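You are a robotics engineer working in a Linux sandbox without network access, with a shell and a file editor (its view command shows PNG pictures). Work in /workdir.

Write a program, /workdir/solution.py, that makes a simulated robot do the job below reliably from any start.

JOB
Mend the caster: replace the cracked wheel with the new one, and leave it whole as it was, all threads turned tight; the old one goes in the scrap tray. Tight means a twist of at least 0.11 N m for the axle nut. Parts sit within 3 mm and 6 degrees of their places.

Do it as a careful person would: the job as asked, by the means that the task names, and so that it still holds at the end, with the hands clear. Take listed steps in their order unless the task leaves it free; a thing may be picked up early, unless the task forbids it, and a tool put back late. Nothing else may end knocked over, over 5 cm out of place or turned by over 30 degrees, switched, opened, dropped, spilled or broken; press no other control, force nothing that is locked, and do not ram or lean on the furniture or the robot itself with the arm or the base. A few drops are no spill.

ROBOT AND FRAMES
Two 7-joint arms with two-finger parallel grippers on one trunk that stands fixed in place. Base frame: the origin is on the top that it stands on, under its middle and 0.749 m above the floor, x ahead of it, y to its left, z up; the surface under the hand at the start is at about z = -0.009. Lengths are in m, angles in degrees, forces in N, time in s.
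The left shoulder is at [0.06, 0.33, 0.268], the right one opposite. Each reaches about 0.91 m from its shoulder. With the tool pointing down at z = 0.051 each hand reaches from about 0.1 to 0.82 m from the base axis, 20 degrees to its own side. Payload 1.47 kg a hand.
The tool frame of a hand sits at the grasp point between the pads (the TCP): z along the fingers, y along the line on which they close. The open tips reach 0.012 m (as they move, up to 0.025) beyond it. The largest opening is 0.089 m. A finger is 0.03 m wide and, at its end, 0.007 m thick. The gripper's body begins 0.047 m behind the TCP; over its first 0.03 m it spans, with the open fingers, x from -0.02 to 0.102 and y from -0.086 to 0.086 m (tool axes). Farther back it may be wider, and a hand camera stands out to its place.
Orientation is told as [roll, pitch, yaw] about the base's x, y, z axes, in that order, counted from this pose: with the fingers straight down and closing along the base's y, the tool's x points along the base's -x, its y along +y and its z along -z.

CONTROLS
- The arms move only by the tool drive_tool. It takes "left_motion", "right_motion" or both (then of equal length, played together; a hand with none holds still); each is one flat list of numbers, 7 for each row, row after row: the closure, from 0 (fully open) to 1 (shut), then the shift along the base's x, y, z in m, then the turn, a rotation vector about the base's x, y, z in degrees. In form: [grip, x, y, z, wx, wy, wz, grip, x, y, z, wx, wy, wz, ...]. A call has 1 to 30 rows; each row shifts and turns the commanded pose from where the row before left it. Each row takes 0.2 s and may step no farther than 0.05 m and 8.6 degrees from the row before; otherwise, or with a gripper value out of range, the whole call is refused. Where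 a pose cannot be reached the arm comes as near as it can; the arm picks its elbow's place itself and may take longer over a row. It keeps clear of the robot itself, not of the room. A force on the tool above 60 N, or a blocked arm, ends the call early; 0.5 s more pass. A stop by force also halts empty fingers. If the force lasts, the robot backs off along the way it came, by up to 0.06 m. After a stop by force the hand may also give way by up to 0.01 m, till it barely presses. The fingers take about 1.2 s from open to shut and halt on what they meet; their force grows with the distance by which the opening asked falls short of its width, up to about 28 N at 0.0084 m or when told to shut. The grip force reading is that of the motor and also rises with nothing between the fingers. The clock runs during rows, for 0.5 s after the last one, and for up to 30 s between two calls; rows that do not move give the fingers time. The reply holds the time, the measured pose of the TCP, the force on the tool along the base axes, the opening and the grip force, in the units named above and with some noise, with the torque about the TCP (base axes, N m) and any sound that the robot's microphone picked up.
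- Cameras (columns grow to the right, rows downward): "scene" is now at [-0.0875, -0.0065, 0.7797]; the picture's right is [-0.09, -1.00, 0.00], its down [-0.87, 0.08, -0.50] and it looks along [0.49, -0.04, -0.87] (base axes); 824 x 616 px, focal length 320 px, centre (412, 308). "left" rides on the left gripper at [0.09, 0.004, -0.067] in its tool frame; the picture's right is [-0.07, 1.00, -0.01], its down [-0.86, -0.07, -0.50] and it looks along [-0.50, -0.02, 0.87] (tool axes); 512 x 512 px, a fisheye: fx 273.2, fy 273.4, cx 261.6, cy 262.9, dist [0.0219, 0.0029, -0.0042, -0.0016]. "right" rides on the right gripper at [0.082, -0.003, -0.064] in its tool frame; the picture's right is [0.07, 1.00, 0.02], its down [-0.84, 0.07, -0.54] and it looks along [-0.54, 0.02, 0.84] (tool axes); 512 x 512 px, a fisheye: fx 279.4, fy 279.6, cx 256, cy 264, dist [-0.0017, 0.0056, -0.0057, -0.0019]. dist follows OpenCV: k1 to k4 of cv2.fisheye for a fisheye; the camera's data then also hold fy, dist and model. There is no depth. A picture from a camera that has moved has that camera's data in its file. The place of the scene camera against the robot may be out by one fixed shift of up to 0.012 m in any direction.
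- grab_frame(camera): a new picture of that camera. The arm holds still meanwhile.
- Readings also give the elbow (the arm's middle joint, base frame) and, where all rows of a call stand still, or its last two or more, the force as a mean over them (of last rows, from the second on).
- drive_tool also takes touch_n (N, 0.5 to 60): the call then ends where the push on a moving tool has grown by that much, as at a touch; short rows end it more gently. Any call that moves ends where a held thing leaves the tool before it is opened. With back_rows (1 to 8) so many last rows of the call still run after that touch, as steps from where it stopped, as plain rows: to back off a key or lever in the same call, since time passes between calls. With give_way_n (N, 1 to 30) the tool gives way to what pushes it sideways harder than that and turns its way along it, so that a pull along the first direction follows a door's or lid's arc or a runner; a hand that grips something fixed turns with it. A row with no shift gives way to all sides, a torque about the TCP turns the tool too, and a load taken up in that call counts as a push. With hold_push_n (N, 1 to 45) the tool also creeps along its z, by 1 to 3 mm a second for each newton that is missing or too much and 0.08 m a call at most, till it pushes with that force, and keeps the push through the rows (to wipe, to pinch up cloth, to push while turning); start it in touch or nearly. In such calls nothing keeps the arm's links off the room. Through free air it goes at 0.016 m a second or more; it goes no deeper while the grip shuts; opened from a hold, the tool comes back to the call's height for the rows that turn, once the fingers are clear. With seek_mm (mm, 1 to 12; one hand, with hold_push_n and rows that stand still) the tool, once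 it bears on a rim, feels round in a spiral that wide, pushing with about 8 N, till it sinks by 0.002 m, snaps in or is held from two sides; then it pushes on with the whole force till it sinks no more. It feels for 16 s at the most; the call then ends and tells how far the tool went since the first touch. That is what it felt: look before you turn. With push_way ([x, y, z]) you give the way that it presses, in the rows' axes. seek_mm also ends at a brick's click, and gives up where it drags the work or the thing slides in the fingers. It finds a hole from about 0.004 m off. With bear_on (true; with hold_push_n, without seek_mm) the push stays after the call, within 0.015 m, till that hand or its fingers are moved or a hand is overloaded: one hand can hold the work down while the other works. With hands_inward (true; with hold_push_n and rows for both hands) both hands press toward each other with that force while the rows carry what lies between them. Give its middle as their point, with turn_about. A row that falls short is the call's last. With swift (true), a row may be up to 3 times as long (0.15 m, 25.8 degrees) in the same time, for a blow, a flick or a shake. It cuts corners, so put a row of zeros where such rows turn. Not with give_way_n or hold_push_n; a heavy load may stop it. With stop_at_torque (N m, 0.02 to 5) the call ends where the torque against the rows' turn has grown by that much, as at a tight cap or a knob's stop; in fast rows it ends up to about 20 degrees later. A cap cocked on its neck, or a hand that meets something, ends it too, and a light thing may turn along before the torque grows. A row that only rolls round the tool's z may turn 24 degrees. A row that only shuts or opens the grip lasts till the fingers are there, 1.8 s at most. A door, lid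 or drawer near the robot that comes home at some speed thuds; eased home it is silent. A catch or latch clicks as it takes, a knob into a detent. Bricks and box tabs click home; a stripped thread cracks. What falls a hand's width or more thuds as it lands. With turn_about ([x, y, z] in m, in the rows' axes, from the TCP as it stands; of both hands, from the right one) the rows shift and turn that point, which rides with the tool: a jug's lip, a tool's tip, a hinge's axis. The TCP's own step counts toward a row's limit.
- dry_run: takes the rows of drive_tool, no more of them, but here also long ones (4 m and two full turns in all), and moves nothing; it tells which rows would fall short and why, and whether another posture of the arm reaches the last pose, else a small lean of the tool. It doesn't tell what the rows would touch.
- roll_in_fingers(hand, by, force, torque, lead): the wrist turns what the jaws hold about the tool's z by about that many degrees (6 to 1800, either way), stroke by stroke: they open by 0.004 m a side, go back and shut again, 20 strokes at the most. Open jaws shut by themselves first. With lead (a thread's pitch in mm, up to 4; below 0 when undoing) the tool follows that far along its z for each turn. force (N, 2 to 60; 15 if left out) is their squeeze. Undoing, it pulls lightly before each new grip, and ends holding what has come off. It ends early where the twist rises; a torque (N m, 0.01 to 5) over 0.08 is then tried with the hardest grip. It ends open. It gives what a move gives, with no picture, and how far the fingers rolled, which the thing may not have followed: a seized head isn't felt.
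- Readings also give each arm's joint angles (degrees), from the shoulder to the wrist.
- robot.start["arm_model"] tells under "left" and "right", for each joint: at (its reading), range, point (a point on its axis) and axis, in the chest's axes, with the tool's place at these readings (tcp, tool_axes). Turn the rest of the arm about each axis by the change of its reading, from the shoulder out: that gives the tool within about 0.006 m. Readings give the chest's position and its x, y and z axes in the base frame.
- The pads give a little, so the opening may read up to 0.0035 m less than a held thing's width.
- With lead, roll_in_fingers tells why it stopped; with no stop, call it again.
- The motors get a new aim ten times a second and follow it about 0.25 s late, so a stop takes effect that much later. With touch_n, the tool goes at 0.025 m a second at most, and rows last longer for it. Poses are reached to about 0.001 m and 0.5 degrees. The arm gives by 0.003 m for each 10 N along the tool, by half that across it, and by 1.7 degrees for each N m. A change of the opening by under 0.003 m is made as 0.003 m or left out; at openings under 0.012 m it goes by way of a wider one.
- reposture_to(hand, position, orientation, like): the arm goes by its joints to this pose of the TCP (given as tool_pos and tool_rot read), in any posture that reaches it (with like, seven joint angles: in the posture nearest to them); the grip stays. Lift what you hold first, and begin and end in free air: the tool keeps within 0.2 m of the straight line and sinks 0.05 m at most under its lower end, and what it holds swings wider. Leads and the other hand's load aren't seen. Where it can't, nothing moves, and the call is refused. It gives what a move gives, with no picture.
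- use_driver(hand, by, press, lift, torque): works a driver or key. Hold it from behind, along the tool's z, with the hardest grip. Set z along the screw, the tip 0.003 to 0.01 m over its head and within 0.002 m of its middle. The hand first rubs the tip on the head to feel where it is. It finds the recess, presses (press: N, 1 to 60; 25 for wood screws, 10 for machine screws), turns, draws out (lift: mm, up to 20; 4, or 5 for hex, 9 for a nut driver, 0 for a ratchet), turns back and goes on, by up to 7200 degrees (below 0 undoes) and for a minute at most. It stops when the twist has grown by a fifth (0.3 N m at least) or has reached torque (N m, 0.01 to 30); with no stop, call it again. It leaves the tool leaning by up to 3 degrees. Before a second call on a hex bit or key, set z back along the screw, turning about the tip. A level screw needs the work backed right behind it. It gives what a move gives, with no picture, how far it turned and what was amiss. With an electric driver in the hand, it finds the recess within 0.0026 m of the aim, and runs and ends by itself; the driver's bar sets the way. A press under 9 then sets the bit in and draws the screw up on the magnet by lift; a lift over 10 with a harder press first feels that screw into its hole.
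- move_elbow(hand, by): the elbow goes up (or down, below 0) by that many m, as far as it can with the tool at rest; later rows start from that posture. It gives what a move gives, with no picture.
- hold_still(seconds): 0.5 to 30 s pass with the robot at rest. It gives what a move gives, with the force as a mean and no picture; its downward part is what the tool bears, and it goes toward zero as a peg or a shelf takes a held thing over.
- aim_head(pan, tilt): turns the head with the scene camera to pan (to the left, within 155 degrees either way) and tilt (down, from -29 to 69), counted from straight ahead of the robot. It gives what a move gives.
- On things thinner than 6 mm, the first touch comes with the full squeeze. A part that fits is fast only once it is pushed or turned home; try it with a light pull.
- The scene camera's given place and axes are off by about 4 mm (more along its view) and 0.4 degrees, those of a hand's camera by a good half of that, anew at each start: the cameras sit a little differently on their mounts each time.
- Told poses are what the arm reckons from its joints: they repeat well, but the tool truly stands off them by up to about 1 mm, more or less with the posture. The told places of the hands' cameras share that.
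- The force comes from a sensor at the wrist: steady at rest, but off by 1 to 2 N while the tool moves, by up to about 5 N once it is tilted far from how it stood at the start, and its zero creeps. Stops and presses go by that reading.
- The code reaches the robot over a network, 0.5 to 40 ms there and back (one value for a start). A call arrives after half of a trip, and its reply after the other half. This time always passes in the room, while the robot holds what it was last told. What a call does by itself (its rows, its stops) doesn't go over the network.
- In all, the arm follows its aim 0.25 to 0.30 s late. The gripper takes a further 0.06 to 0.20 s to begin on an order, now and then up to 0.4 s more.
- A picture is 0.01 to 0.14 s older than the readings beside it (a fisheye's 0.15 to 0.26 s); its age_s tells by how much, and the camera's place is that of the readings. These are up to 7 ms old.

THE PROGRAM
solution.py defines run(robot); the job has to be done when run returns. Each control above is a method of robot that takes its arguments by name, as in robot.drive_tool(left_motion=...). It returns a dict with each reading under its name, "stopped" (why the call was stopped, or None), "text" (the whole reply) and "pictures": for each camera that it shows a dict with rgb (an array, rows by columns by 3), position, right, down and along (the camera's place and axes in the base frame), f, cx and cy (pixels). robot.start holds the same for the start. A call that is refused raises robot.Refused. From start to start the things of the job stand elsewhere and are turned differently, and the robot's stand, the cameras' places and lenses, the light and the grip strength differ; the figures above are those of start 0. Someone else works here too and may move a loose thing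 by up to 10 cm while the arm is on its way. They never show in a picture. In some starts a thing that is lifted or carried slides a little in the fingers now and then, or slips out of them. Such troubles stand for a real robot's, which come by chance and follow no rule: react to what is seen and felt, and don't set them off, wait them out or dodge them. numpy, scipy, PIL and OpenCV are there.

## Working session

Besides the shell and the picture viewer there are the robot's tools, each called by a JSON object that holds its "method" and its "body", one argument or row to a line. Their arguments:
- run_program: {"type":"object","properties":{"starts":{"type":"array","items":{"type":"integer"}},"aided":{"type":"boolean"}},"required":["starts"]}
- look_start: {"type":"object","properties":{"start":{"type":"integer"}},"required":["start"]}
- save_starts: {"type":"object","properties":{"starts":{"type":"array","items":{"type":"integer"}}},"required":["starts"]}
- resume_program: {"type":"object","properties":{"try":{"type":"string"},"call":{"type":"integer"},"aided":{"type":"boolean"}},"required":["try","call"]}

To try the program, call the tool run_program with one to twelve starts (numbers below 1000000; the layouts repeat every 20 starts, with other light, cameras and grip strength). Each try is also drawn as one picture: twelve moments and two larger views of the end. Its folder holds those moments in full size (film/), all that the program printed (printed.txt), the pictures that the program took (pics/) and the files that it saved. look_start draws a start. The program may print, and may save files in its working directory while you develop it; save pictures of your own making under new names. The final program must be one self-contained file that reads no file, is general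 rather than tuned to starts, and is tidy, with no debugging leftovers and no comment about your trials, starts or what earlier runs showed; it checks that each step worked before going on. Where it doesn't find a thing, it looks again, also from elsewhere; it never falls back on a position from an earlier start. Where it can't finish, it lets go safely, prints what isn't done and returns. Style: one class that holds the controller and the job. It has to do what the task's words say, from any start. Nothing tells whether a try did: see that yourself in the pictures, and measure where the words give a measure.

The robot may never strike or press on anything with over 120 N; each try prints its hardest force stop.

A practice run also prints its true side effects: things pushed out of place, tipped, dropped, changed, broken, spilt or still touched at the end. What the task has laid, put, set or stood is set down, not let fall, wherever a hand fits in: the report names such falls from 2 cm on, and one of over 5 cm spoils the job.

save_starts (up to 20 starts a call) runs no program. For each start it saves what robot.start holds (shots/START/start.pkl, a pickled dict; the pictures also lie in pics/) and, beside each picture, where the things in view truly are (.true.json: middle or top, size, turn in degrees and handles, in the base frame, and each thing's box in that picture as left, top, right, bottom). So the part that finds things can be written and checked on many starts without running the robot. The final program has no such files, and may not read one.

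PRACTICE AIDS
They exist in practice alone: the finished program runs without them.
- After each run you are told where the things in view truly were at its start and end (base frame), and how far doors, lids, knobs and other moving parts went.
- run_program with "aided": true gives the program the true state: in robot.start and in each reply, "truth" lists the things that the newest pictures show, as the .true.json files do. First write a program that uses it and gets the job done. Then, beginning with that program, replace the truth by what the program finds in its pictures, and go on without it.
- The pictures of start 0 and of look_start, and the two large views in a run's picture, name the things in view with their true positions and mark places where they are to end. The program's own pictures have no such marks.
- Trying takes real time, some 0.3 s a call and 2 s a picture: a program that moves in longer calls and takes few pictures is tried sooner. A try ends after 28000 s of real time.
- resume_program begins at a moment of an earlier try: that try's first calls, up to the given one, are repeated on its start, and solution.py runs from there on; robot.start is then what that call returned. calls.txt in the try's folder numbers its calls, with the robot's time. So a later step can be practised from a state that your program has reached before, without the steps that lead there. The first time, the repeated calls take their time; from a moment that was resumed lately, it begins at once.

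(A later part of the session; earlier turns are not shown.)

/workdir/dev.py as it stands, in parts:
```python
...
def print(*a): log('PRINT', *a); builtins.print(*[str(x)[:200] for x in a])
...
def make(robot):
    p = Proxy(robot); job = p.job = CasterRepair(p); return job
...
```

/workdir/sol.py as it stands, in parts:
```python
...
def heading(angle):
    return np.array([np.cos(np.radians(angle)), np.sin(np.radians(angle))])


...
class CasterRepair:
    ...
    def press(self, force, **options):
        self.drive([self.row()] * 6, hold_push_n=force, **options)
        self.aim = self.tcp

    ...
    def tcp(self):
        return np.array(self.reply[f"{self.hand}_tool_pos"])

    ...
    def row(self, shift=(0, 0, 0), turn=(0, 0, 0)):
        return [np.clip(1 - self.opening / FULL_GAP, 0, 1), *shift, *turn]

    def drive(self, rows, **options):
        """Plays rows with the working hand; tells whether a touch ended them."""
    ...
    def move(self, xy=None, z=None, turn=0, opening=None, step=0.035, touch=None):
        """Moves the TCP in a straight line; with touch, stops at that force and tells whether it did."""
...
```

```bash
cd /workdir && L=runs/012_start4/log.txt; awk '/> scrap/{c++} c>=1' $L | head -62 | cut -c1-220; tail -1 $L
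```

```text
> scrap (cracked wheel)
    #147 drive  t 412.0 [0.3424, 0.3194, 0.1717] [-0.1, 0.0, 117.1] F [-0.8, 0.2, -0.1] M [-0.01, -0.11, -0.03] g 0.0422  
    #149 drive  t 415.2 [0.2866, -0.1292, 0.1708] [0.1, 0.0, 117.7] F [-0.9, 0.3, -0.2] M [-0.03, -0.12, -0.01] g 0.0529  
> grip (cracked wheel,[0.2863, -0.129],0.0371)
    #150 drive  t 416.6 [0.2871, -0.1293, 0.1016] [0.1, 0.1, 117.7] F [-0.7, 0.0, 0.3] M [0.01, -0.1, -0.01] g 0.0529  
    #151 drive {'touch_n': 3} t 418.6 [0.2874, -0.1296, 0.0822] [0.1, 0.1, 117.7] F [-0.5, 0.1, 0.3] M [0.0, -0.06, -0.02] g 0.0529  
    #152 drive  t 419.9 [0.2873, -0.1295, 0.082] [0.1, 0.1, 117.7] F [-0.8, 0.1, 0.7] M [-0.01, -0.08, -0.02] g 0.0366  
< grip True
    #153 drive  t 421.7 [0.2871, -0.129, 0.0988] [0.1, 0.1, 117.7] F [-0.6, 0.2, -2.1] M [-0.03, -0.08, -0.02] g 0.0366  
    #154 drive  t 423.1 [0.2861, -0.129, 0.1304] [0.2, 0.0, 117.6] F [-1.0, 0.2, -0.3] M [-0.07, -0.07, -0.06] g 0.0089 stopped in row 5 (left hand): the held thing left the tool 
    #155 hold_  t 424.6 [0.2861, -0.129, 0.1304] [0.1, 0.1, 117.7] F [-0.2, 0.7, -0.1] M [-0.02, 0.04, 0.03] g 0.0089  
    #156 drive  t 426.0 [0.2861, -0.1291, 0.1304] [0.1, 0.1, 117.6] F [-0.1, 0.3, -0.2] M [-0.03, -0.01, -0.03] g 0.0525  
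PRINT Trying again to lay the cracked wheel in the scrap tray: the cracked wheel slipped out of the fingers.
> recover (cracked wheel)
    #157 drive  t 427.0 [0.2864, -0.1287, 0.1719] [0.1, 0.1, 117.6] F [-0.3, 0.3, -0.3] M [-0.03, -0.03, -0.02] g 0.0525  
    #159 drive  t 427.8 [0.2865, -0.1289, 0.1717] [0.1, 0.1, 117.6] F [-0.4, 0.2, -0.4] M [-0.02, -0.06, -0.02] g 0.0525  
> grip (cracked wheel,[0.2863, -0.129],0.0371)
    #160 drive  t 429.1 [0.2863, -0.1286, 0.1002] [0.1, 0.0, 117.6] F [-0.7, -0.1, -0.3] M [0.03, -0.1, -0.01] g 0.0525  
    #161 drive {'touch_n': 3} t 431.1 [0.2862, -0.1288, 0.0815] [0.1, 0.0, 117.6] F [0.0, 0.3, -0.1] M [-0.04, 0.0, -0.01] g 0.0525  
    #162 drive  t 433.1 [0.2861, -0.1288, 0.0815] [0.1, 0.0, 117.6] F [-0.5, 0.0, 0.0] M [0.01, -0.06, -0.01] g 0.0363  
< grip True
    #163 drive  t 434.3 [0.286, -0.1288, 0.0815] [0.1, 0.0, 117.6] F [-0.3, 0.1, -0.3] M [-0.01, -0.03, -0.01] g 0.0533  
> scrap (cracked wheel)
    #164 drive  t 435.6 [0.2862, -0.1284, 0.1708] [0.2, 0.0, 117.7] F [-0.8, 0.4, 0.0] M [-0.05, -0.11, -0.01] g 0.0533  
    #166 drive  t 436.5 [0.2863, -0.1293, 0.172] [0.1, 0.1, 117.2] F [-0.4, 0.3, -0.4] M [-0.03, -0.05, -0.02] g 0.0533  
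> grip (cracked wheel,[0.2863, -0.129],0.0371)
    #167 drive  t 437.7 [0.2866, -0.1299, 0.1009] [0.1, 0.0, 117.2] F [-0.6, 0.7, 0.2] M [-0.09, -0.08, -0.01] g 0.0533  
    #168 drive {'touch_n': 3} t 439.7 [0.2865, -0.1292, 0.0822] [0.1, 0.0, 117.2] F [-0.7, 0.2, -0.2] M [-0.03, -0.08, -0.02] g 0.0533  
    #169 drive  t 441.1 [0.2864, -0.1295, 0.0823] [0.1, 0.0, 117.2] F [-0.7, 0.2, -0.2] M [-0.02, -0.09, -0.02] g 0.0363  
< grip True
    #170 drive  t 442.8 [0.2858, -0.1294, 0.0985] [0.1, 0.0, 117.2] F [-0.5, 0.5, -2.2] M [-0.07, -0.06, -0.02] g 0.0363  
    #171 drive  t 445.4 [0.2864, -0.1293, 0.1722] [0.2, 0.0, 117.2] F [-0.4, 0.5, -2.1] M [-0.08, -0.04, -0.02] g 0.0363  
> look_for_tray ()
    #172 pic 17 scene
      T cracked wheel [0.286, -0.129, 0.142] yaw -96.0 tilt 0 [0.127, 0.157]
< look_for_tray [0.3289, 0.0827]
> set_down ([0.3289, 0.0827],0.0035)
    #174 drive  t 448.0 [0.3283, 0.0835, 0.1722] [0.2, 0.0, 117.2] F [-0.5, 0.6, -1.8] M [-0.08, -0.07, 0.0] g 0.0363  
    #175 drive  t 449.2 [0.3284, 0.0833, 0.0977] [0.1, 0.0, 117.1] F [0.0, 0.6, -2.2] M [-0.09, 0.02, -0.02] g 0.0363  
    #176 drive {'touch_n': 3} t 451.6 [0.3285, 0.0832, 0.0574] [0.1, 0.0, 117.2] F [-0.4, 0.4, -1.8] M [-0.07, -0.04, -0.01] g 0.0363  
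    #177 drive {'touch_n': 2.5} t 454.6 [0.3286, 0.0829, 0.0479] [0.1, 0.0, 117.2] F [-0.4, 0.4, -1.7] M [-0.05, -0.04, -0.01] g 0.0363 stopped in row 12 (left hand): TOUCH 
    #178 drive  t 455.8 [0.3287, 0.0828, 0.0481] [0.1, 0.0, 117.2] F [-0.5, 0.1, 0.1] M [-0.01, -0.05, -0.02] g 0.0522  
> fit (new wheel)
> pick_up (new wheel)
    #179 drive  t 457.5 [0.3281, 0.083, 0.1719] [0.1, 0.0, 117.1] F [-0.4, 0.6, -0.6] M [-0.1, -0.03, -0.02] g 0.0522  
    #181 drive  t 460.9 [0.1896, -0.1805, 0.1715] [0.4, -0.1, 12.1] F [-0.2, 0.2, -0.2] M [-0.03, -0.02, -0.01] g 0.0522  
> close_look (new wheel)
    #182 drive  t 461.7 [0.1899, -0.1804, 0.1463] [0.3, -0.1, 12.3] F [-0.7, -0.2, -0.3] M [0.04, -0.09, -0.01] g 0.0522  
    #183 hold_  t 462.8 [0.1898, -0.18, 0.1458] [0.3, -0.1, 12.3] F [-0.5, 0.4, 0.2] M [-0.06, -0.05, -0.03] g 0.0522  
    #184 pic 18 left
      T cracked wheel [0.329, 0.083, 0.018] yaw -96.0 tilt 0 [0.003, 0.033]
> match (pic,new wheel,[0.1899, -0.1802],0.0300,0.0004)
< match ([0.1807, -0.1822],0.7166)
< close_look ([0.1807, -0.1822],12.3000)
    #185 drive  t 464.0 [0.1899, -0.1805, 0.1716] [0.3, -0.1, 12.3] F [-0.5, 0.3, -0.2] M [-0.03, -0.06, -0.02] g 0.0522  
    #187 drive  t 465.0 [0.1805, -0.182, 0.1713] [0.3, 0.0, -2.9] F [-0.4, 0.3, 0.1] M [-0.04, -0.03, -0.01] g 0.0522  
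> close_look (new wheel)
    #188 drive  t 465.8 [0.1804, -0.1818, 0.1462] [0.3, -0.1, -2.9] F [-0.5, 0.3, 0.1] M [-0.04, -0.06, -0.02] g 0.0522  
    #189 hold_  t 466.9 [0.1807, -0.182, 0.1462] [0.2, -0.1, -2.9] F [-0.6, 0.1, -0.3] M [-0.01, -0.07, -0.02] g 0.0522  
    #190 pic 19 left
> match (pic,new wheel,[0.1806, -0.1821],0.0300,0.0004)
< match ([0.1806, -0.1825],0.7489)
STATE table -0.0005 size 0.9645 axis [0.2863, -0.129] scene [0.0095, 0.0029] cam ([0.0002, -0.0013],[-0.0006, -0.0012],[-0.001, -0.0013],[-0.0005, -0.0015],[-0.0011, -0.0013],[-0.0006, -0.0014])
```

```bash
cd /workdir && L=runs/012_start1/log.txt; awk '/> fit \(new/{c++} /> fit \(bear/{exit} c>=1' $L | tail -22 | cut -c1-170; echo ....; grep -E '#(205|207|209) ' $L | cut -c225-; awk '/#238 /{c++} /#275 /{exit} c>=1' $L | sed 's/stopped in row//; s/(left hand)//' | cut -c1-200; echo; L=runs/012_start4/log.txt; grep -E -A4 '> slip_on' $L | grep -E 'slip_on|TOUCH' | cut -c1-150; grep -E 'feel_h|is_home|seek|roll|heard' $L | sed 's/stopped in row//; s/(left hand)//' | cut -c1-230
```

```text
    #173 drive  t 374.6 [0.223, -0.1718, 0.0657] [0.3, 0.2, 126.2] F [0.5, -0.3, -0.1] M [0.03, 0.08, 0.01] g 0.0542  
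    #174 drive {'touch_n': 3} t 376.6 [0.2234, -0.1714, 0.0457] [0.3, 0.2, 126.2] F [0.5, -0.3, -0.1] M [0.03, 0.07, 0.02] g 0.0542  
    #175 drive  t 378.5 [0.2231, -0.1718, 0.0459] [0.3, 0.2, 126.2] F [0.2, 0.0, 0.9] M [0.1, -0.18, 0.1] g 0.0381  
< grip True
    #176 drive  t 380.3 [0.2224, -0.1711, 0.1786] [0.3, 0.1, 126.1] F [0.6, -0.4, -4.4] M [0.03, 0.1, 0.01] g 0.0381  
> slip_on (new wheel)
    #178 drive  t 382.4 [0.3069, -0.0157, 0.1787] [0.2, 0.2, 126.5] F [0.5, -0.4, -3.9] M [0.07, 0.06, 0.02] g 0.0381  
    #179 drive {'touch_n': 4} t 383.4 [0.3069, -0.0161, 0.1722] [0.2, 0.1, 126.5] F [0.3, -0.2, -3.9] M [0.02, 0.05, 0.01] g 0.0381  
    #180 drive {'touch_n': 4} t 389.9 [0.3072, -0.0163, 0.1274] [0.2, 0.1, 126.5] F [0.4, -0.2, -3.9] M [0.03, 0.06, 0.0] g 0.0381  
    #181 drive {'touch_n': 4} t 395.7 [0.3068, -0.0155, 0.0913] [0.2, 0.1, 126.5] F [0.7, -0.2, -3.9] M [0.02, 0.1, 0.0] g 0.0381 stopped in row 26 (left hand): TOUCH 
    #182 drive {'hold_push_n': 8, 'seek_mm': 4} t 413.1 [0.3057, -0.0165, 0.0855] [0.2, 0.6, 127.4] F [0.8, -1.8, 4.1] M [-0.11, 0.05, 0.0] g 0.0381  ['the left tool went
    #183 drive {'touch_n': 4} t 414.4 [0.3048, -0.0151, 0.0854] [0.2, 0.6, 127.4] F [1.3, -0.8, -2.2] M [0.0, 0.02, 0.01] g 0.0381 stopped in row 3 (left hand): TOUCH 
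    #184 drive  t 415.5 [0.3045, -0.0145, 0.0857] [0.1, 0.2, 127.6] F [0.5, -0.4, -0.3] M [0.04, 0.07, 0.01] g 0.0549  
> is_home (new wheel)
    #185 drive  t 416.9 [0.3041, -0.0141, 0.1167] [0.1, 0.2, 127.6] F [0.4, -0.2, -0.4] M [0.03, 0.06, 0.0] g 0.0549  
    #186 drive  t 418.2 [0.3053, -0.0142, 0.1164] [0.1, 0.2, 127.6] F [0.4, -0.2, -0.3] M [0.03, 0.06, 0.01] g 0.0287  
    #187 drive  t 418.9 [0.3052, -0.0142, 0.1164] [0.1, 0.2, 127.6] F [0.5, -0.3, -0.3] M [0.03, 0.07, 0.01] g 0.0287  
> feel_height (0.0708,0.0040)
    #188 drive  t 419.7 [0.3055, -0.0143, 0.0996] [0.1, 0.2, 127.6] F [0.4, -0.2, -0.3] M [0.03, 0.06, 0.0] g 0.0287  
    #189 drive {'touch_n': 2.5} t 421.6 [0.3055, -0.0143, 0.0954] [0.1, 0.2, 127.7] F [0.3, 0.1, 0.6] M [0.01, 0.07, 0.0] g 0.0287 stopped in row 7 (left hand): TOUCH 
< feel_height 0.0708
< is_home True
....
 sides ['the left tool went since the first touch: [-0.0005, 0.0006, -0.0234]']
o sides ['the left tool went since the first touch: [-0.0018, 0.0014, -0.0023]']
 sides ['the left tool went since the first touch: [-0.0002, -0.0001, -0.0002]']
    #238 drive {'touch_n': 4} t 521.9 [0.3068, -0.0156, 0.1035] [-0.1, 0.0, 126.6] F [0.5, -0.2, 0.1] M [0.01, 0.09, 0.01] g 0.0259  9 : TOUCH 
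    #239 drive {'hold_push_n': 8, 'seek_mm': 4} t 539.5 [0.3072, -0.0173, 0.0993] [-1.9, 0.4, 126.2] F [0.6, -0.1, 0.9] M [0.01, 0.09, 0.03] g 0.0259  6 : it sank and bears again, or is held from two 
    #240 drive {'touch_n': 4} t 540.7 [0.3072, -0.0173, 0.0993] [-1.9, 0.5, 126.2] F [0.7, 0.1, 0.3] M [-0.01, 0.09, 0.02] g 0.0259  3 : TOUCH 
    #241 drive  t 541.8 [0.3071, -0.0173, 0.0992] [-1.9, 0.5, 126.2] F [0.7, -0.1, -0.2] M [0.0, 0.09, 0.03] g 0.043  
> is_home (bearing)
    #242 drive  t 542.8 [0.3069, -0.017, 0.1144] [-1.9, 0.5, 126.2] F [0.3, -0.1, -0.5] M [0.02, 0.04, 0.02] g 0.043  
    #243 drive  t 543.5 [0.3069, -0.0159, 0.115] [0.1, 0.3, 126.2] F [0.4, -0.1, -0.1] M [0.01, 0.06, 0.02] g 0.0164  
    #244 drive  t 544.3 [0.3069, -0.016, 0.1151] [0.0, 0.3, 126.2] F [0.5, 0.0, -0.3] M [0.0, 0.07, 0.02] g 0.0164  
> feel_height (0.0799,0.0040)
    #245 drive  t 545.0 [0.3074, -0.0157, 0.1114] [-0.1, 0.3, 126.2] F [-0.3, 2.0, 5.8] M [0.09, 0.03, 0.03] g 0.0164  
    #246 drive {'touch_n': 2.5} t 546.2 [0.3072, -0.0156, 0.1115] [0.0, 0.2, 126.2] F [0.2, 0.3, 0.5] M [-0.03, 0.03, 0.03] g 0.0164  3 : TOUCH 
< feel_height 0.0867
    #247 drive {'hold_push_n': 15} t 547.9 [0.3093, -0.0164, 0.1108] [-0.5, 0.3, 126.5] F [0.2, 4.0, 14.8] M [0.22, -0.06, 0.05] g 0.0168  
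> feel_height (0.0799,0.0040)
    #248 drive  t 548.7 [0.3098, -0.0161, 0.1106] [-0.6, 0.3, 126.5] F [0.1, 6.2, 18.3] M [0.28, -0.09, 0.06] g 0.0171  
    #249 drive {'touch_n': 2.5} t 549.6 [0.3098, -0.0164, 0.1113] [-0.7, 0.2, 126.5] F [-0.3, 0.2, 1.9] M [0.02, 0.06, 0.03] g 0.0161  2 : TOUCH 
< feel_height 0.0865
    #250 drive {'hold_push_n': 30} t 551.4 [0.3121, -0.0181, 0.1102] [-0.8, 0.5, 126.5] F [-5.7, 9.2, 30.4] M [0.26, 0.29, 0.01] g 0.0175  
> feel_height (0.0799,0.0040)
    #251 drive  t 552.2 [0.3121, -0.018, 0.1102] [-0.7, 0.6, 126.5] F [-7.2, 10.9, 35.2] M [0.36, 0.42, 0.01] g 0.0175  
    #252 drive {'touch_n': 2.5} t 553.0 [0.311, -0.0194, 0.111] [-1.5, 0.4, 126.6] F [-0.1, 0.1, 0.8] M [-0.05, 0.05, 0.03] g 0.0168  2 : the held thing left the tool 
    #253 hold_  t 554.5 [0.3109, -0.0195, 0.111] [-1.6, 0.5, 126.5] F [0.6, 0.1, 0.7] M [0.0, 0.04, 0.02] g 0.0168  
PRINT Trying again to fit the bearing: a move was cut short ( 2 : the held thing left the tool; the commanded pose is now the measured one).
> recover (bearing)
> fit (bearing)
> is_home (bearing)
    #254 drive  t 555.4 [0.3106, -0.0192, 0.1258] [-1.6, 0.5, 126.5] F [0.1, -0.4, -0.2] M [0.04, 0.01, 0.01] g 0.0168  
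    #255 drive  t 556.2 [0.3072, -0.0161, 0.1257] [-0.1, 0.0, 126.5] F [0.4, -0.1, -0.2] M [0.0, 0.05, 0.01] g 0.0168  
    #256 drive  t 557.0 [0.3071, -0.0161, 0.1256] [-0.1, 0.0, 126.5] F [0.4, -0.1, -0.1] M [0.0, 0.05, 0.01] g 0.0168  
> feel_height (0.0799,0.0040)
    #257 drive  t 557.7 [0.3075, -0.0157, 0.1112] [-0.2, 0.1, 126.6] F [-0.1, 0.3, 4.8] M [0.04, -0.03, 0.03] g 0.0168  
    #258 drive {'touch_n': 2.5} t 558.7 [0.3072, -0.0156, 0.1113] [-0.1, -0.1, 126.6] F [0.1, -0.4, 0.6] M [0.0, 0.03, 0.02] g 0.0168  3 : TOUCH 
< feel_height 0.0865
    #259 drive {'hold_push_n': 15} t 560.5 [0.3093, -0.0158, 0.1106] [-0.5, 0.3, 126.7] F [-0.2, 4.4, 15.0] M [0.23, -0.06, 0.04] g 0.0171  
> feel_height (0.0799,0.0040)
    #260 drive  t 561.2 [0.3095, -0.016, 0.1105] [-0.6, 0.2, 126.7] F [-1.7, 6.7, 18.3] M [0.29, 0.0, 0.06] g 0.0175  
    #261 drive {'touch_n': 2.5} t 562.4 [0.3086, -0.0161, 0.1115] [-0.5, 0.3, 126.8] F [0.6, -0.1, 2.9] M [0.01, 0.03, 0.02] g 0.0168  3 : TOUCH 
< feel_height 0.0867
    #262 drive {'hold_push_n': 30} t 564.9 [0.3099, -0.0161, 0.1103] [-0.5, 0.4, 126.8] F [-4.5, 10.5, 30.7] M [0.21, 0.06, 0.1] g 0.0171  
> feel_height (0.0799,0.0040)
    #263 drive  t 565.9 [0.3093, -0.0167, 0.1109] [-0.7, 0.1, 126.6] F [-0.9, 0.9, 3.3] M [0.03, 0.01, 0.03] g 0.0168  1 : the held thing left the tool 
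    #264 hold_  t 567.4 [0.3093, -0.017, 0.1109] [-0.6, 0.2, 126.6] F [-0.6, 0.3, 2.8] M [-0.01, 0.02, 0.02] g 0.0168  
PRINT Trying again to fit the bearing: a move was cut short ( 1 : the held thing left the tool; the commanded pose is now the measured one).
> recover (bearing)
> fit (bearing)
> is_home (bearing)
    #265 drive  t 568.3 [0.309, -0.0167, 0.1255] [-0.6, 0.2, 126.6] F [0.3, -0.1, -0.5] M [0.01, 0.03, 0.01] g 0.0168  
    #266 drive  t 569.1 [0.3069, -0.0155, 0.1256] [-0.2, -0.1, 126.6] F [0.2, -0.1, -0.4] M [0.01, 0.03, 0.01] g 0.0168  
    #267 drive  t 569.8 [0.3069, -0.0155, 0.1256] [-0.2, -0.1, 126.6] F [0.2, 0.0, -0.4] M [-0.01, 0.02, 0.01] g 0.0168  
> feel_height (0.0799,0.0040)
    #268 drive  t 570.6 [0.3069, -0.0155, 0.1114] [-0.3, 0.0, 126.6] F [-0.4, 1.0, 5.6] M [0.07, -0.01, 0.03] g 0.0168  
    #269 drive {'touch_n': 2.5} t 571.8 [0.3068, -0.0154, 0.1115] [-0.2, -0.1, 126.6] F [0.0, 0.3, 1.1] M [0.03, 0.03, 0.03] g 0.0168  3 : TOUCH 
< feel_height 0.0867
    #270 drive {'hold_push_n': 15} t 573.5 [0.3092, -0.016, 0.1105] [-0.7, 0.3, 126.8] F [0.7, 4.0, 15.0] M [0.24, -0.08, 0.03] g 0.0175  
> feel_height (0.0799,0.0040)
    #271 drive  t 574.8 [0.3089, -0.017, 0.1106] [-0.6, 0.2, 126.6] F [-1.0, 5.0, 18.4] M [0.27, -0.04, 0.03] g 0.0178  
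    #272 drive {'touch_n': 2.5} t 575.7 [0.3103, -0.0169, 0.1111] [-0.8, 0.3, 126.7] F [0.5, 0.1, -0.1] M [-0.01, 0.02, 0.02] g 0.0171  2 : TOUCH 
< feel_height 0.0863
    #273 drive {'hold_push_n': 30} t 578.0 [0.3125, -0.0198, 0.1103] [-1.2, 0.5, 126.8] F [-4.9, 7.2, 30.9] M [0.42, 0.09, 0.05] g 0.015  
> feel_height (0.0799,0.0040)
    #274 drive  t 578.8 [0.3125, -0.0198, 0.1103] [-1.2, 0.5, 126.7] F [-6.8, 8.2, 33.5] M [0.45, 0.16, 0.03] g 0.0157  

> slip_on (new wheel)
    #200 drive {'touch_n': 4} t 491.6 [0.2867, -0.1295, 0.0893] [0.1, -0.1, 117.1] F [-0.4, -0.1, -2.9] M [0.02, -0.04, -0.02] g 0.0381 stopped in row
> slip_on (bearing)
    #223 drive {'touch_n': 4} t 539.6 [0.2871, -0.1294, 0.121] [0.1, -0.1, 117.6] F [-0.5, 0.4, 0.2] M [-0.08, 0.0, -0.02] g 0.0248 stopped in row 24 
> slip_on (guard)
    #250 drive {'touch_n': 4} t 607.7 [0.2871, -0.1296, 0.1044] [0.0, -0.1, 117.5] F [-0.3, 0.4, 0.7] M [-0.04, -0.03, -0.02] g 0.0514 stopped in row 
> slip_on (spacer)
    #273 drive {'touch_n': 4} t 645.9 [0.2861, -0.1291, 0.1044] [-0.1, 0.1, 117.5] F [-0.4, 0.0, 0.6] M [0.01, -0.03, -0.01] g 0.0166 stopped in row 3
> slip_on (washer)
    #294 drive {'touch_n': 4} t 675.9 [0.2864, -0.1288, 0.1129] [0.0, -0.1, 117.4] F [-0.4, -0.3, 1.0] M [0.06, -0.04, -0.02] g 0.0248 stopped in row 
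> slip_on (nut)
    #315 drive {'touch_n': 4} t 702.4 [0.2866, -0.1291, 0.1376] [0.0, -0.2, 117.3] F [0.1, 0.2, 0.1] M [-0.02, 0.02, -0.03] g 0.0155 stopped in row 9 
> slip_on (cap)
    #342 drive {'touch_n': 4} t 926.0 [0.2863, -0.1295, 0.1323] [0.1, 0.1, 117.4] F [-0.2, 0.4, 1.3] M [-0.04, -0.02, -0.02] g 0.0181 stopped in row 1
> feel_height (-0.0050,0.0200)
< feel_height -0.0005
> feel_height (0.1235,0.0120)
< feel_height 0.1191
    #41 drive  t 63.0 [0.2867, -0.1291, 0.1469] [0.0, 0.1, 117.6] F [-0.1, 0.1, 0.0] M [0.0, -0.01, -0.01] g 0.0185  ['heard: pop']
    #59 roll_ {'by': -1800} t 147.9 [0.2864, -0.1286, 0.1227] [-0.1, 0.1, -92.3] F [-0.4, 0.5, -0.1] M [-0.06, -0.05, 0.0] g 0.0252  ['fingers rolled: -870.0', 'strokes: 6']
    #60 roll_ {'by': -1800} t 210.1 [0.2865, -0.1295, 0.1254] [-0.6, -0.5, -92.2] F [-0.4, 0.4, -0.5] M [-0.03, -0.05, 0.0] g 0.0252  ['fingers rolled: -720.0', 'strokes: 5']
    #61 roll_ {'by': -1800} t 272.0 [0.2864, -0.1292, 0.128] [-0.5, -0.8, -92.1] F [-0.2, 0.7, -0.1] M [-0.07, -0.03, 0.0] g 0.0252  ['fingers rolled: -720.0', 'strokes: 5']
    #62 roll_ {'by': -1800} t 289.4 [0.2861, -0.1288, 0.133] [-0.3, -0.7, -91.9] F [-0.2, 0.5, -0.9] M [-0.05, -0.02, 0.0] g 0.0155 it has come off its thread and is still held ['fingers rolled: -180.0', 'strokes: 2']
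    #201 drive {'hold_push_n': 8, 'seek_mm': 4} t 505.0 [0.2862, -0.1271, 0.0826] [0.1, -0.2, 117.6] F [-0.3, 0.1, -0.7] M [-0.08, -0.02, -0.01] g 0.0381  6 : it sank and bears again, or is held from two sides ['the left tool went
> is_home (new wheel)
> feel_height (0.0670,0.0040)
< feel_height 0.0670
< is_home True
    #224 drive {'hold_push_n': 8, 'seek_mm': 4} t 544.3 [0.287, -0.1296, 0.099] [0.6, 0.4, 117.6] F [-0.3, 0.5, 0.5] M [-0.03, -0.02, -0.02] g 0.0248  6 : it sank and bears again, or is held from two sides ['the left tool went sin
    #226 drive {'hold_push_n': 8, 'seek_mm': 4} t 562.6 [0.2868, -0.1283, 0.0971] [1.9, 0.8, 116.4] F [0.1, -1.1, 5.6] M [-0.11, 0.04, 0.0] g 0.0248  ['the left tool went since the first touch: [-0.0002, 0.0015, -0.0022]']
    #228 drive {'hold_push_n': 8, 'seek_mm': 4} t 573.1 [0.2858, -0.1286, 0.0919] [0.3, 0.3, 117.5] F [0.3, -0.1, 0.8] M [-0.01, -0.06, -0.02] g 0.0248  6 : it sank and bears again, or is held from two sides ['the left tool went s
> is_home (bearing)
> feel_height (0.0757,0.0040)
< feel_height 0.0758
< is_home True
    #251 drive {'hold_push_n': 8, 'seek_mm': 4} t 612.3 [0.2867, -0.1285, 0.0914] [0.1, 0.5, 117.5] F [-0.4, 0.3, 2.1] M [-0.02, 0.0, -0.02] g 0.0514  6 : it sank and bears again, or is held from two sides ['the left tool went sin
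> is_home (guard)
> feel_height (0.0791,0.0040)
< feel_height 0.0793
< is_home True
> is_home (spacer)
> feel_height (0.0875,0.0040)
< feel_height 0.0875
< is_home True
> is_home (washer)
> feel_height (0.0913,0.0040)
< feel_height 0.0916
< is_home True
    #316 drive {'hold_push_n': 8, 'seek_mm': 4} t 709.2 [0.2862, -0.1286, 0.1275] [-0.1, 1.1, 117.6] F [0.1, 0.0, 0.6] M [-0.08, 0.01, -0.03] g 0.0155  6 : it sank and bears again, or is held from two sides ['the left tool went si
    #318 drive {'hold_push_n': 8, 'seek_mm': 4} t 727.6 [0.2863, -0.1294, 0.1258] [-0.2, 0.5, 117.0] F [-1.4, 11.9, 11.6] M [0.18, 0.02, -0.04] g 0.0155  ['the left tool went since the first touch: [0.0003, -0.0008, -0.0016]']
    #320 roll_ {'by': 1800} t 793.0 [0.2862, -0.1285, 0.121] [-0.5, -0.7, -73.2] F [-0.2, 0.0, 0.4] M [0.0, -0.01, -0.02] g 0.0252  ['fingers rolled: 1090.0', 'strokes: 7']
    #321 roll_ {'by': 1800} t 855.0 [0.2865, -0.1291, 0.1176] [-0.5, -0.1, -73.3] F [-0.4, 0.4, 0.3] M [-0.06, -0.04, -0.02] g 0.0252  ['fingers rolled: 900.0', 'strokes: 6']
    #322 roll_ {'by': 1800} t 900.2 [0.2864, -0.1288, 0.1161] [0.4, 0.5, 115.3] F [-0.5, 0.5, 0.2] M [-0.07, -0.06, -0.03] g 0.0252 the twist at the wrist rose to the torque asked for ['fingers rolled: 386.0', 'strokes: 5']
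> is_home (nut)
> feel_height (0.1022,0.0040)
< feel_height 0.1027
< is_home True
> is_home (cap)
> feel_height (0.1191,0.0050)
< feel_height 0.1204
    #350 drive {'hold_push_n': 25} t 936.4 [0.2866, -0.1296, 0.1427] [-0.2, 0.2, 117.4] F [-3.7, 10.0, 24.6] M [0.26, 0.15, -0.03] g 0.0  ['heard: snap']
> feel_height (0.1191,0.0040)
< feel_height 0.1191
< is_home True
```

```bash
cd /workdir && sed -n '179,182p' runs/012_start1/calls.txt | cut -c1-150; cat > exp.py <<'E'

def run(robot):
    j=make(robot); j.table=-.0001; j.size=1.0129; j.axis=np.array([.3068,-.0157]); j.work_yaw=126.5; j.opening=0
    j.held=j.new_wheel; j.hang=.046; seated=.0855; rng=np.random.default_rng(0)
    mm=lambda v: np.round((np.array(v)[:2]-j.axis)*1000,1).tolist()
    def spiral(R,turns,twist,force):
        t=np.linspace(0,1,31); pts=(R*np.sqrt(t))[:,None]*heading(360*turns*np.sqrt(t)+rng.uniform(0,360)).T; tw=twist*np.sin(t*4*np.pi)
        j.drive([j.row((*d,0),(0,0,w)) for d,w in zip(np.diff(pts,axis=0),np.diff(tw))],hold_push_n=force); j.aim=j.tcp
    def play():
        c=j.aim[:2].copy(); o=[]
        for a in (0,180,90,270):
            j.move(xy=c+.004*heading(a),step=.0005,touch=3); o.append(mm(j.tcp)); j.aim=j.tcp; j.move(xy=c)
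        return o
    first=True
    for trial in range(20):
        m=('spiral','twist','seek','peck')[trial%4]
        j.move(z=seated+.010,step=.003); c=j.axis+rng.normal(0,.0006,2)
        j.move(xy=c,turn=j.work_yaw+rng.uniform(-15,15)-j.yaw)
        t0=j.reply['clock']; j.move(z=seated-.003,step=.001,touch=3); p0=mm(j.tcp); n=0; tr=[]
        while j.tcp[2]>seated+.002 and n<(14 if m=='peck' else 3):
            n+=1
            if m=='seek': j.press(5,seek_mm=2)
            elif m=='peck':
                j.move(z=j.aim[2]+.002); j.move(xy=c+.00045*np.sqrt(n)*heading(137.5*n))
            else:
                if n>1: j.move(z=j.aim[2]+.002); j.move(xy=c); j.move(z=seated-.003,step=.001,touch=3)
                spiral(.0018,3,15*(m=='twist'),3)
            tr.append((round((j.tcp[2]-seated)*1000,1),j.reply['left_wrist_force'])) if m!='peck' else 0
            j.move(z=seated-.003,step=.001,touch=3)
        print(m,n,'%.0fs'%(j.reply['clock']-t0),p0,mm(j.tcp),'%.1f'%((j.tcp[2]-seated)*1000),j.reply['left_tool_rot'],tr)
        if first and j.tcp[2]<seated+.002:
            first=False; j.move(z=j.aim[2]+.002); print('play',play())
E
cat sol.py dev.py exp.py > solution.py
```

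```text
179 383.4 s drive_tool
180 389.9 s drive_tool
181 395.7 s drive_tool
182 413.1 s drive_tool
```

{"method": "resume_program", "body": {
  "try": "012_start1",
  "call": 180,
  "aided": true
}}

```text
start 1: the program crashed; ended at 624 s after 145 calls; force stops 1, the hardest at 60 N; side effects: cw wheel is still touched; picture: runs/013_start1/film.png
truly, at the start (base frame, m): new wheel middle [0.224, -0.172, 0.015], turned 164.0 degrees; thread guard middle [0.307, -0.015, 0.077], turned -94.0 degrees; thick washer middle [0.307, -0.015, 0.094], turned -94.0 degrees; axle nut middle [0.307, -0.015, 0.102], turned -94.0 degrees; axle cap middle [0.307, -0.015, 0.117], turned -94.0 degrees; cracked wheel middle [0.307, -0.015, 0.055], turned -94.0 degrees; scrap top [0.339, 0.185, 0.004], turned -94.0 degrees; scrap tray middle [0.339, 0.185, 0.018], turned -94.0 degrees; duct tape middle [0.631, 0.178, 0.023], turned -81.0 degrees; rubber mallet middle [0.616, 0.437, 0.027], turned -63.0 degrees; caster leaflet middle [0.522, -0.348, 0.129], turned -107.0 degrees
truly, at the end (base frame, m): new wheel middle [0.307, -0.015, 0.057], turned 136.0 degrees; wheel bearing middle [0.526, 0.321, 0.007], turned -119.0 degrees; thread guard middle [0.43, 0.375, 0.005], turned -95.0 degrees; axle spacer middle [0.106, -0.136, 0.004], turned -94.0 degrees; thick washer middle [0.342, 0.369, 0.001], turned -89.0 degrees; axle nut middle [0.166, 0.073, 0.005], turned -114.0 degrees; axle cap middle [0.35, -0.179, 0.007], turned -109.0 degrees; cracked wheel middle [0.338, 0.192, 0.019], turned -94.0 degrees; scrap top [0.339, 0.185, 0.004], turned -94.0 degrees; scrap tray middle [0.339, 0.185, 0.018], turned -94.0 degrees; washer rest middle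 [0.267, -0.37, 0.007], turned -46.0 degrees; duct tape middle [0.631, 0.178, 0.023], turned -81.0 degrees; caster leaflet middle [0.522, -0.348, 0.129], turned -107.0 degrees
spiral 1 9s [-0.2, -0.6] [1.4, 0.4] 0.1 [0.2, 0.1, 113.1] [(np.float64(0.3), [-0.1, -0.4, -4.6])]
play [[1.5, 0.3], [-1.9, 0.6], [0.6, 2.0], [0.3, -1.1]]
twist 1 9s [0.3, -0.1] [-0.4, -0.9] 0.3 [-0.3, 0.1, 129.6] [(np.float64(0.3), [-0.9, 1.5, -2.5])]
seek 1 7s [-0.1, -1.4] [0.9, 0.9] 0.5 [0.5, -0.3, 135.8] [(np.float64(0.5), [0.3, -0.1, -2.5])]
peck 14 44s [0.1, -1.8] [-0.4, -0.1] 7.2 [0.2, -0.2, 112.5] []
spiral 1 10s [-0.7, -0.4] [-1.8, 0.2] 0.3 [-0.4, 0.1, 137.4] [(np.float64(0.3), [2.8, 2.1, 0.5])]
twist 0 3s [-0.7, -0.8] [-0.7, -0.8] 0.4 [-0.1, -0.1, 112.3] []
seek 1 8s [0.7, -1.2] [1.7, -0.2] 0.7 [1.2, -1.3, 130.9] [(np.float64(0.7), [0.7, 0.0, -2.7])]
peck 0 3s [0.8, -0.3] [0.8, -0.3] 0.4 [0.0, 0.0, 141.4] []
spiral 0 3s [-0.3, -0.8] [-0.3, -0.8] 0.5 [0.0, 0.0, 131.4] []
twist 0 4s [-0.5, -0.1] [-0.5, -0.1] 0.4 [0.0, -0.1, 115.5] []
seek 1 7s [0.7, -0.2] [-0.1, 0.6] 0.2 [-0.1, 0.2, 120.5] [(np.float64(0.2), [0.7, -0.5, -2.2])]
peck 1 6s [-0.6, -0.5] [-0.4, -0.3] 0.5 [0.0, 0.2, 139.3] []
spiral 3 31s [1.1, -1.0] [-1.0, 1.6] 0.2 [-0.1, 0.3, 121.3] [(np.float64(6.9), [2.2, 2.6, 0.6]), (np.float64(6.9), [2.6, -0.6, -0.8]), (np.float64(0.3), [1.1, 0.7, -1.1])]
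twist 0 3s [-1.3, 0.7] [-1.3, 0.7] 0.4 [-0.1, 0.3, 130.0] []
seek 1 9s [0.8, 0.6] [-1.1, 1.4] 0.1 [0.1, 0.6, 135.1] [(np.float64(0.1), [0.8, -0.4, -2.5])]
peck 3 12s [-0.9, 0.0] [0.1, 0.5] 0.5 [0.2, 0.1, 113.3] []
spiral 0 3s [-0.5, 0.0] [-0.5, 0.0] 0.3 [0.2, 0.1, 124.8] []
Traceback (most recent call last):
  File "solution.py", line 904, in run
    spiral(.0018,3,15*(m=='twist'),3)
    ~~~~~~^^^^^^^^^^^^^^^^^^^^^^^^^^^
  File "solution.py", line 885, in spiral
    j.drive([j.row((*d,0),(0,0,w)) for d,w in zip(np.diff(pts,axis=0),np.diff(tw))],hold_push_n=force); j.aim=j.tcp
    ~~~~~~~^^^^^^^^^^^^^^^^^^^^^^^^^^^^^^^^^^^^^^^^^^^^^^^^^^^^^^^^^^^^^^^^^^^^^^^^^^^^^^^^^^^^^^^^^^^
  File "solution.py", line 742, in drive
    raise Trouble(f"a move was cut short ({fault})")
<run_path>.Trouble: a move was cut short (stopped in row 14 (left hand): the force on the tool passed its limit at 60 N (the readings are from after the stop); the commanded pose is now the measured one)
```

```bash
cd /workdir && tail -6 runs/013_start1/log.txt | cut -c1-220; wc -l sol.py; cat > exp.py <<'E'

def run(robot):
    j=make(robot); j.table=-.0001; j.size=1.0129; j.axis=np.array([.3068,-.0157]); j.work_yaw=126.5; j.opening=0
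    j.held=j.small_parts[-1]; j.hang=.0333; seated=.0975; rng=np.random.default_rng(0)
    mm=lambda v: np.round((np.array(v)[:2]-j.axis)*1000,1).tolist()
    def spiral(R,turns,force):
        t=np.linspace(0,1,31); pts=(R*np.sqrt(t))[:,None]*heading(360*turns*np.sqrt(t)+rng.uniform(0,360)).T
        rows=[j.row((*d,0)) for d in np.diff(pts,axis=0)]
        for i in range(0,30,10):
            z=j.tcp[2]; j.drive(rows[i:i+10],hold_push_n=force); j.aim=j.tcp
            if j.tcp[2]<z-.002: break
    for trial in range(21):
        m=('seek2','spiral','seek1.3')[trial%3]
        j.move(z=seated+.010,step=.003); c=j.axis+rng.normal(0,.0005,2)
        j.move(xy=c,turn=j.work_yaw+rng.uniform(-15,15)-j.yaw)
        t0=j.reply['clock']; j.move(z=seated-.003,step=.001,touch=3); p0=mm(j.tcp); z0=j.tcp[2]; n=0; tr=[]
        while j.tcp[2]>seated+.002 and n<4:
            n+=1
            if n>1: j.move(z=j.aim[2]+.002); j.move(xy=c); j.move(z=seated-.003,step=.001,touch=3)
            if 'seek' in m: j.press(4,seek_mm=float(m[4:]))
            else: spiral(.0016,3,3)
            tr.append((float(round((j.tcp[2]-seated)*1000,1)),j.reply['left_wrist_force']))
            j.move(z=seated-.005,step=.001,touch=3)
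        print(m,n,'%.0fs'%(j.reply['clock']-t0),p0,'%.1f'%((z0-seated)*1000),mm(j.tcp),'%.1f'%((j.tcp[2]-seated)*1000),j.reply['left_tool_rot'],tr)
        if j.tcp[2]<seated+.002:
            seated=j.tcp[2]; j.move(z=j.aim[2]+.002); j.move(xy=j.axis+rng.normal(0,.0005,2))
E
cat sol.py dev.py exp.py > solution.py
```

```text
PRINT spiral 0 3s [-0.5, 0.0] [-0.5, 0.0] 0.3 [0.2, 0.1, 124.8] []
    #141 drive  t 616.4 [0.3065, -0.0161, 0.0948] [0.2, 0.1, 124.8] F [0.4, 0.2, -4.3] M [-0.05, 0.06, 0.02] g 0.0381  
    #142 drive  t 617.3 [0.3077, -0.0166, 0.0956] [0.2, 0.0, 113.2] F [0.2, 0.1, -4.1] M [-0.01, 0.04, 0.01] g 0.0381  
    #143 drive {'touch_n': 3} t 619.1 [0.3073, -0.0159, 0.0921] [0.3, 0.0, 113.3] F [0.1, 0.1, -2.8] M [0.02, 0.07, 0.01] g 0.0381 stopped in row 6 (left hand): TOUCH 
    #144 drive {'hold_push_n': 3} t 622.4 [0.3063, -0.0142, 0.085] [0.1, 0.3, 99.7] F [-0.3, 0.4, -4.3] M [-0.03, -0.02, 0.02] g 0.0381 stopped in row 14 (left hand): the force on the tool passed its limit at 60 N (the r
    #145 hold_  t 623.9 [0.3066, -0.015, 0.0866] [0.2, 0.2, 99.7] F [0.4, 0.1, -4.1] M [-0.04, 0.06, 0.01] g 0.0381  ['stops so far: 1, the hardest at 60 N']
824 sol.py
```

{"method": "resume_program", "body": {
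  "try": "012_start1",
  "call": 237,
  "aided": true
}}

```text
start 1: the program ran to its end; ended at 814 s after 160 calls; force stops 0; side effects: cw bearing1 is still touched; picture: runs/014_start1/film.png
truly, at the start (base frame, m): new wheel middle [0.224, -0.172, 0.015], turned 164.0 degrees; thread guard middle [0.307, -0.015, 0.077], turned -94.0 degrees; thick washer middle [0.307, -0.015, 0.094], turned -94.0 degrees; axle nut middle [0.307, -0.015, 0.102], turned -94.0 degrees; axle cap middle [0.307, -0.015, 0.117], turned -94.0 degrees; cracked wheel middle [0.307, -0.015, 0.055], turned -94.0 degrees; scrap top [0.339, 0.185, 0.004], turned -94.0 degrees; scrap tray middle [0.339, 0.185, 0.018], turned -94.0 degrees; duct tape middle [0.631, 0.178, 0.023], turned -81.0 degrees; rubber mallet middle [0.616, 0.437, 0.027], turned -63.0 degrees; caster leaflet middle [0.522, -0.348, 0.129], turned -107.0 degrees
truly, at the end (base frame, m): new wheel middle [0.307, -0.015, 0.055], turned 163.0 degrees; wheel bearing middle [0.307, -0.016, 0.073], turned -104.0 degrees; thread guard middle [0.43, 0.375, 0.005], turned -95.0 degrees; axle spacer middle [0.106, -0.136, 0.004], turned -94.0 degrees; thick washer middle [0.342, 0.369, 0.001], turned -89.0 degrees; axle nut middle [0.166, 0.073, 0.005], turned -114.0 degrees; axle cap middle [0.35, -0.179, 0.007], turned -109.0 degrees; cracked wheel middle [0.338, 0.192, 0.019], turned -94.0 degrees; scrap top [0.339, 0.185, 0.004], turned -94.0 degrees; scrap tray middle [0.339, 0.185, 0.018], turned -94.0 degrees; washer rest middle [0.267, -0.37, 0.007], turned -46.0 degrees; duct tape middle [0.631, 0.178, 0.023], turned -81.0 degrees; caster leaflet middle [0.522, -0.348, 0.129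], turned -107.0 degrees
seek2 3 57s [0.1, 0.1] 6.3 [-0.7, 1.1] 1.7 [-0.5, 0.2, 114.0] [(5.0, [2.6, -1.4, 1.6]), (4.6, [-0.7, -0.5, 0.5]), (2.4, [2.6, -2.8, -0.4])]
spiral 1 6s [-0.8, 1.1] 8.7 [-0.6, 1.2] -0.9 [0.0, -0.2, 133.7] [(4.2, [-2.4, 1.4, 0.8])]
seek1.3 1 9s [-0.3, 0.8] 9.1 [-0.4, 1.2] -2.2 [0.3, 0.4, 112.3] [(0.8, [-0.5, -0.3, -0.1])]
seek2 1 6s [-0.5, 0.9] 10.1 [-0.3, 1.5] -0.5 [0.5, 0.8, 120.4] [(-0.5, [0.0, -0.1, 0.7])]
spiral 2 17s [-0.2, 0.9] 9.1 [-0.1, 0.5] 0.2 [-0.1, -0.7, 131.0] [(7.1, [-1.9, 7.4, 2.4]), (0.2, [-1.1, -0.8, 2.4])]
seek1.3 0 3s [-0.4, 0.3] -0.1 [-0.4, 0.3] -0.1 [-0.1, 0.0, 131.9] []
seek2 1 12s [-0.1, 0.3] 9.8 [-1.0, 0.8] 0.0 [0.0, 0.5, 121.2] [(0.0, [0.8, 0.1, 0.3])]
spiral 1 5s [-0.3, 0.5] 9.9 [0.0, 0.6] -0.1 [0.0, -0.3, 128.4] [(3.1, [-3.5, 1.4, 1.4])]
seek1.3 1 8s [0.0, 0.6] 9.6 [-1.2, 0.5] 0.0 [-0.6, 0.2, 118.7] [(0.0, [0.5, 0.2, 1.3])]
seek2 1 6s [0.1, 0.6] 9.9 [-0.6, 0.4] 0.2 [-0.2, 0.1, 118.7] [(0.2, [0.4, 0.1, 0.3])]
spiral 0 3s [-0.4, 0.5] -0.2 [-0.4, 0.5] -0.2 [0.0, 0.4, 125.2] []
seek1.3 1 6s [-0.2, 0.5] 9.3 [-0.4, 0.5] 0.1 [0.1, 0.5, 117.3] [(0.1, [0.2, 0.2, 0.2])]
seek2 1 11s [0.0, 0.6] 8.8 [-0.8, 1.0] -0.1 [-0.1, 0.2, 117.5] [(-0.1, [0.7, -0.2, 0.1])]
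spiral 1 5s [-0.6, 0.1] 8.1 [-0.7, 0.2] -0.1 [-0.2, 0.2, 139.3] [(-0.1, [0.6, 0.5, -0.2])]
seek1.3 1 22s [-0.6, 0.3] 8.7 [-1.0, 1.0] 0.1 [0.0, 0.1, 125.6] [(0.1, [1.8, -1.0, 2.0])]
seek2 1 10s [-0.2, 0.3] 4.5 [-1.0, 1.2] 0.1 [-0.2, 0.7, 123.9] [(0.1, [0.8, -0.4, 0.3])]
spiral 1 5s [-0.3, 0.3] 8.5 [-0.4, 0.1] 0.0 [0.0, -0.1, 133.7] [(0.1, [-0.3, 3.2, 1.0])]
seek1.3 1 7s [-0.2, 0.3] 8.5 [-0.8, 0.2] -0.1 [0.2, 0.5, 140.0] [(-0.1, [0.4, 0.1, 0.3])]
seek2 1 11s [-0.2, 0.4] 7.4 [-1.0, 0.5] 0.1 [-0.1, 0.4, 125.8] [(0.1, [0.9, 0.3, 0.4])]
spiral 1 5s [-0.4, 0.5] 8.2 [0.0, 0.6] 0.0 [0.2, 0.4, 127.6] [(2.6, [-2.4, 1.3, 0.3])]
seek1.3 1 6s [0.1, 0.3] 9.0 [-0.6, 1.2] 0.2 [-0.1, 1.1, 112.4] [(0.2, [0.4, -0.2, 0.3])]
```

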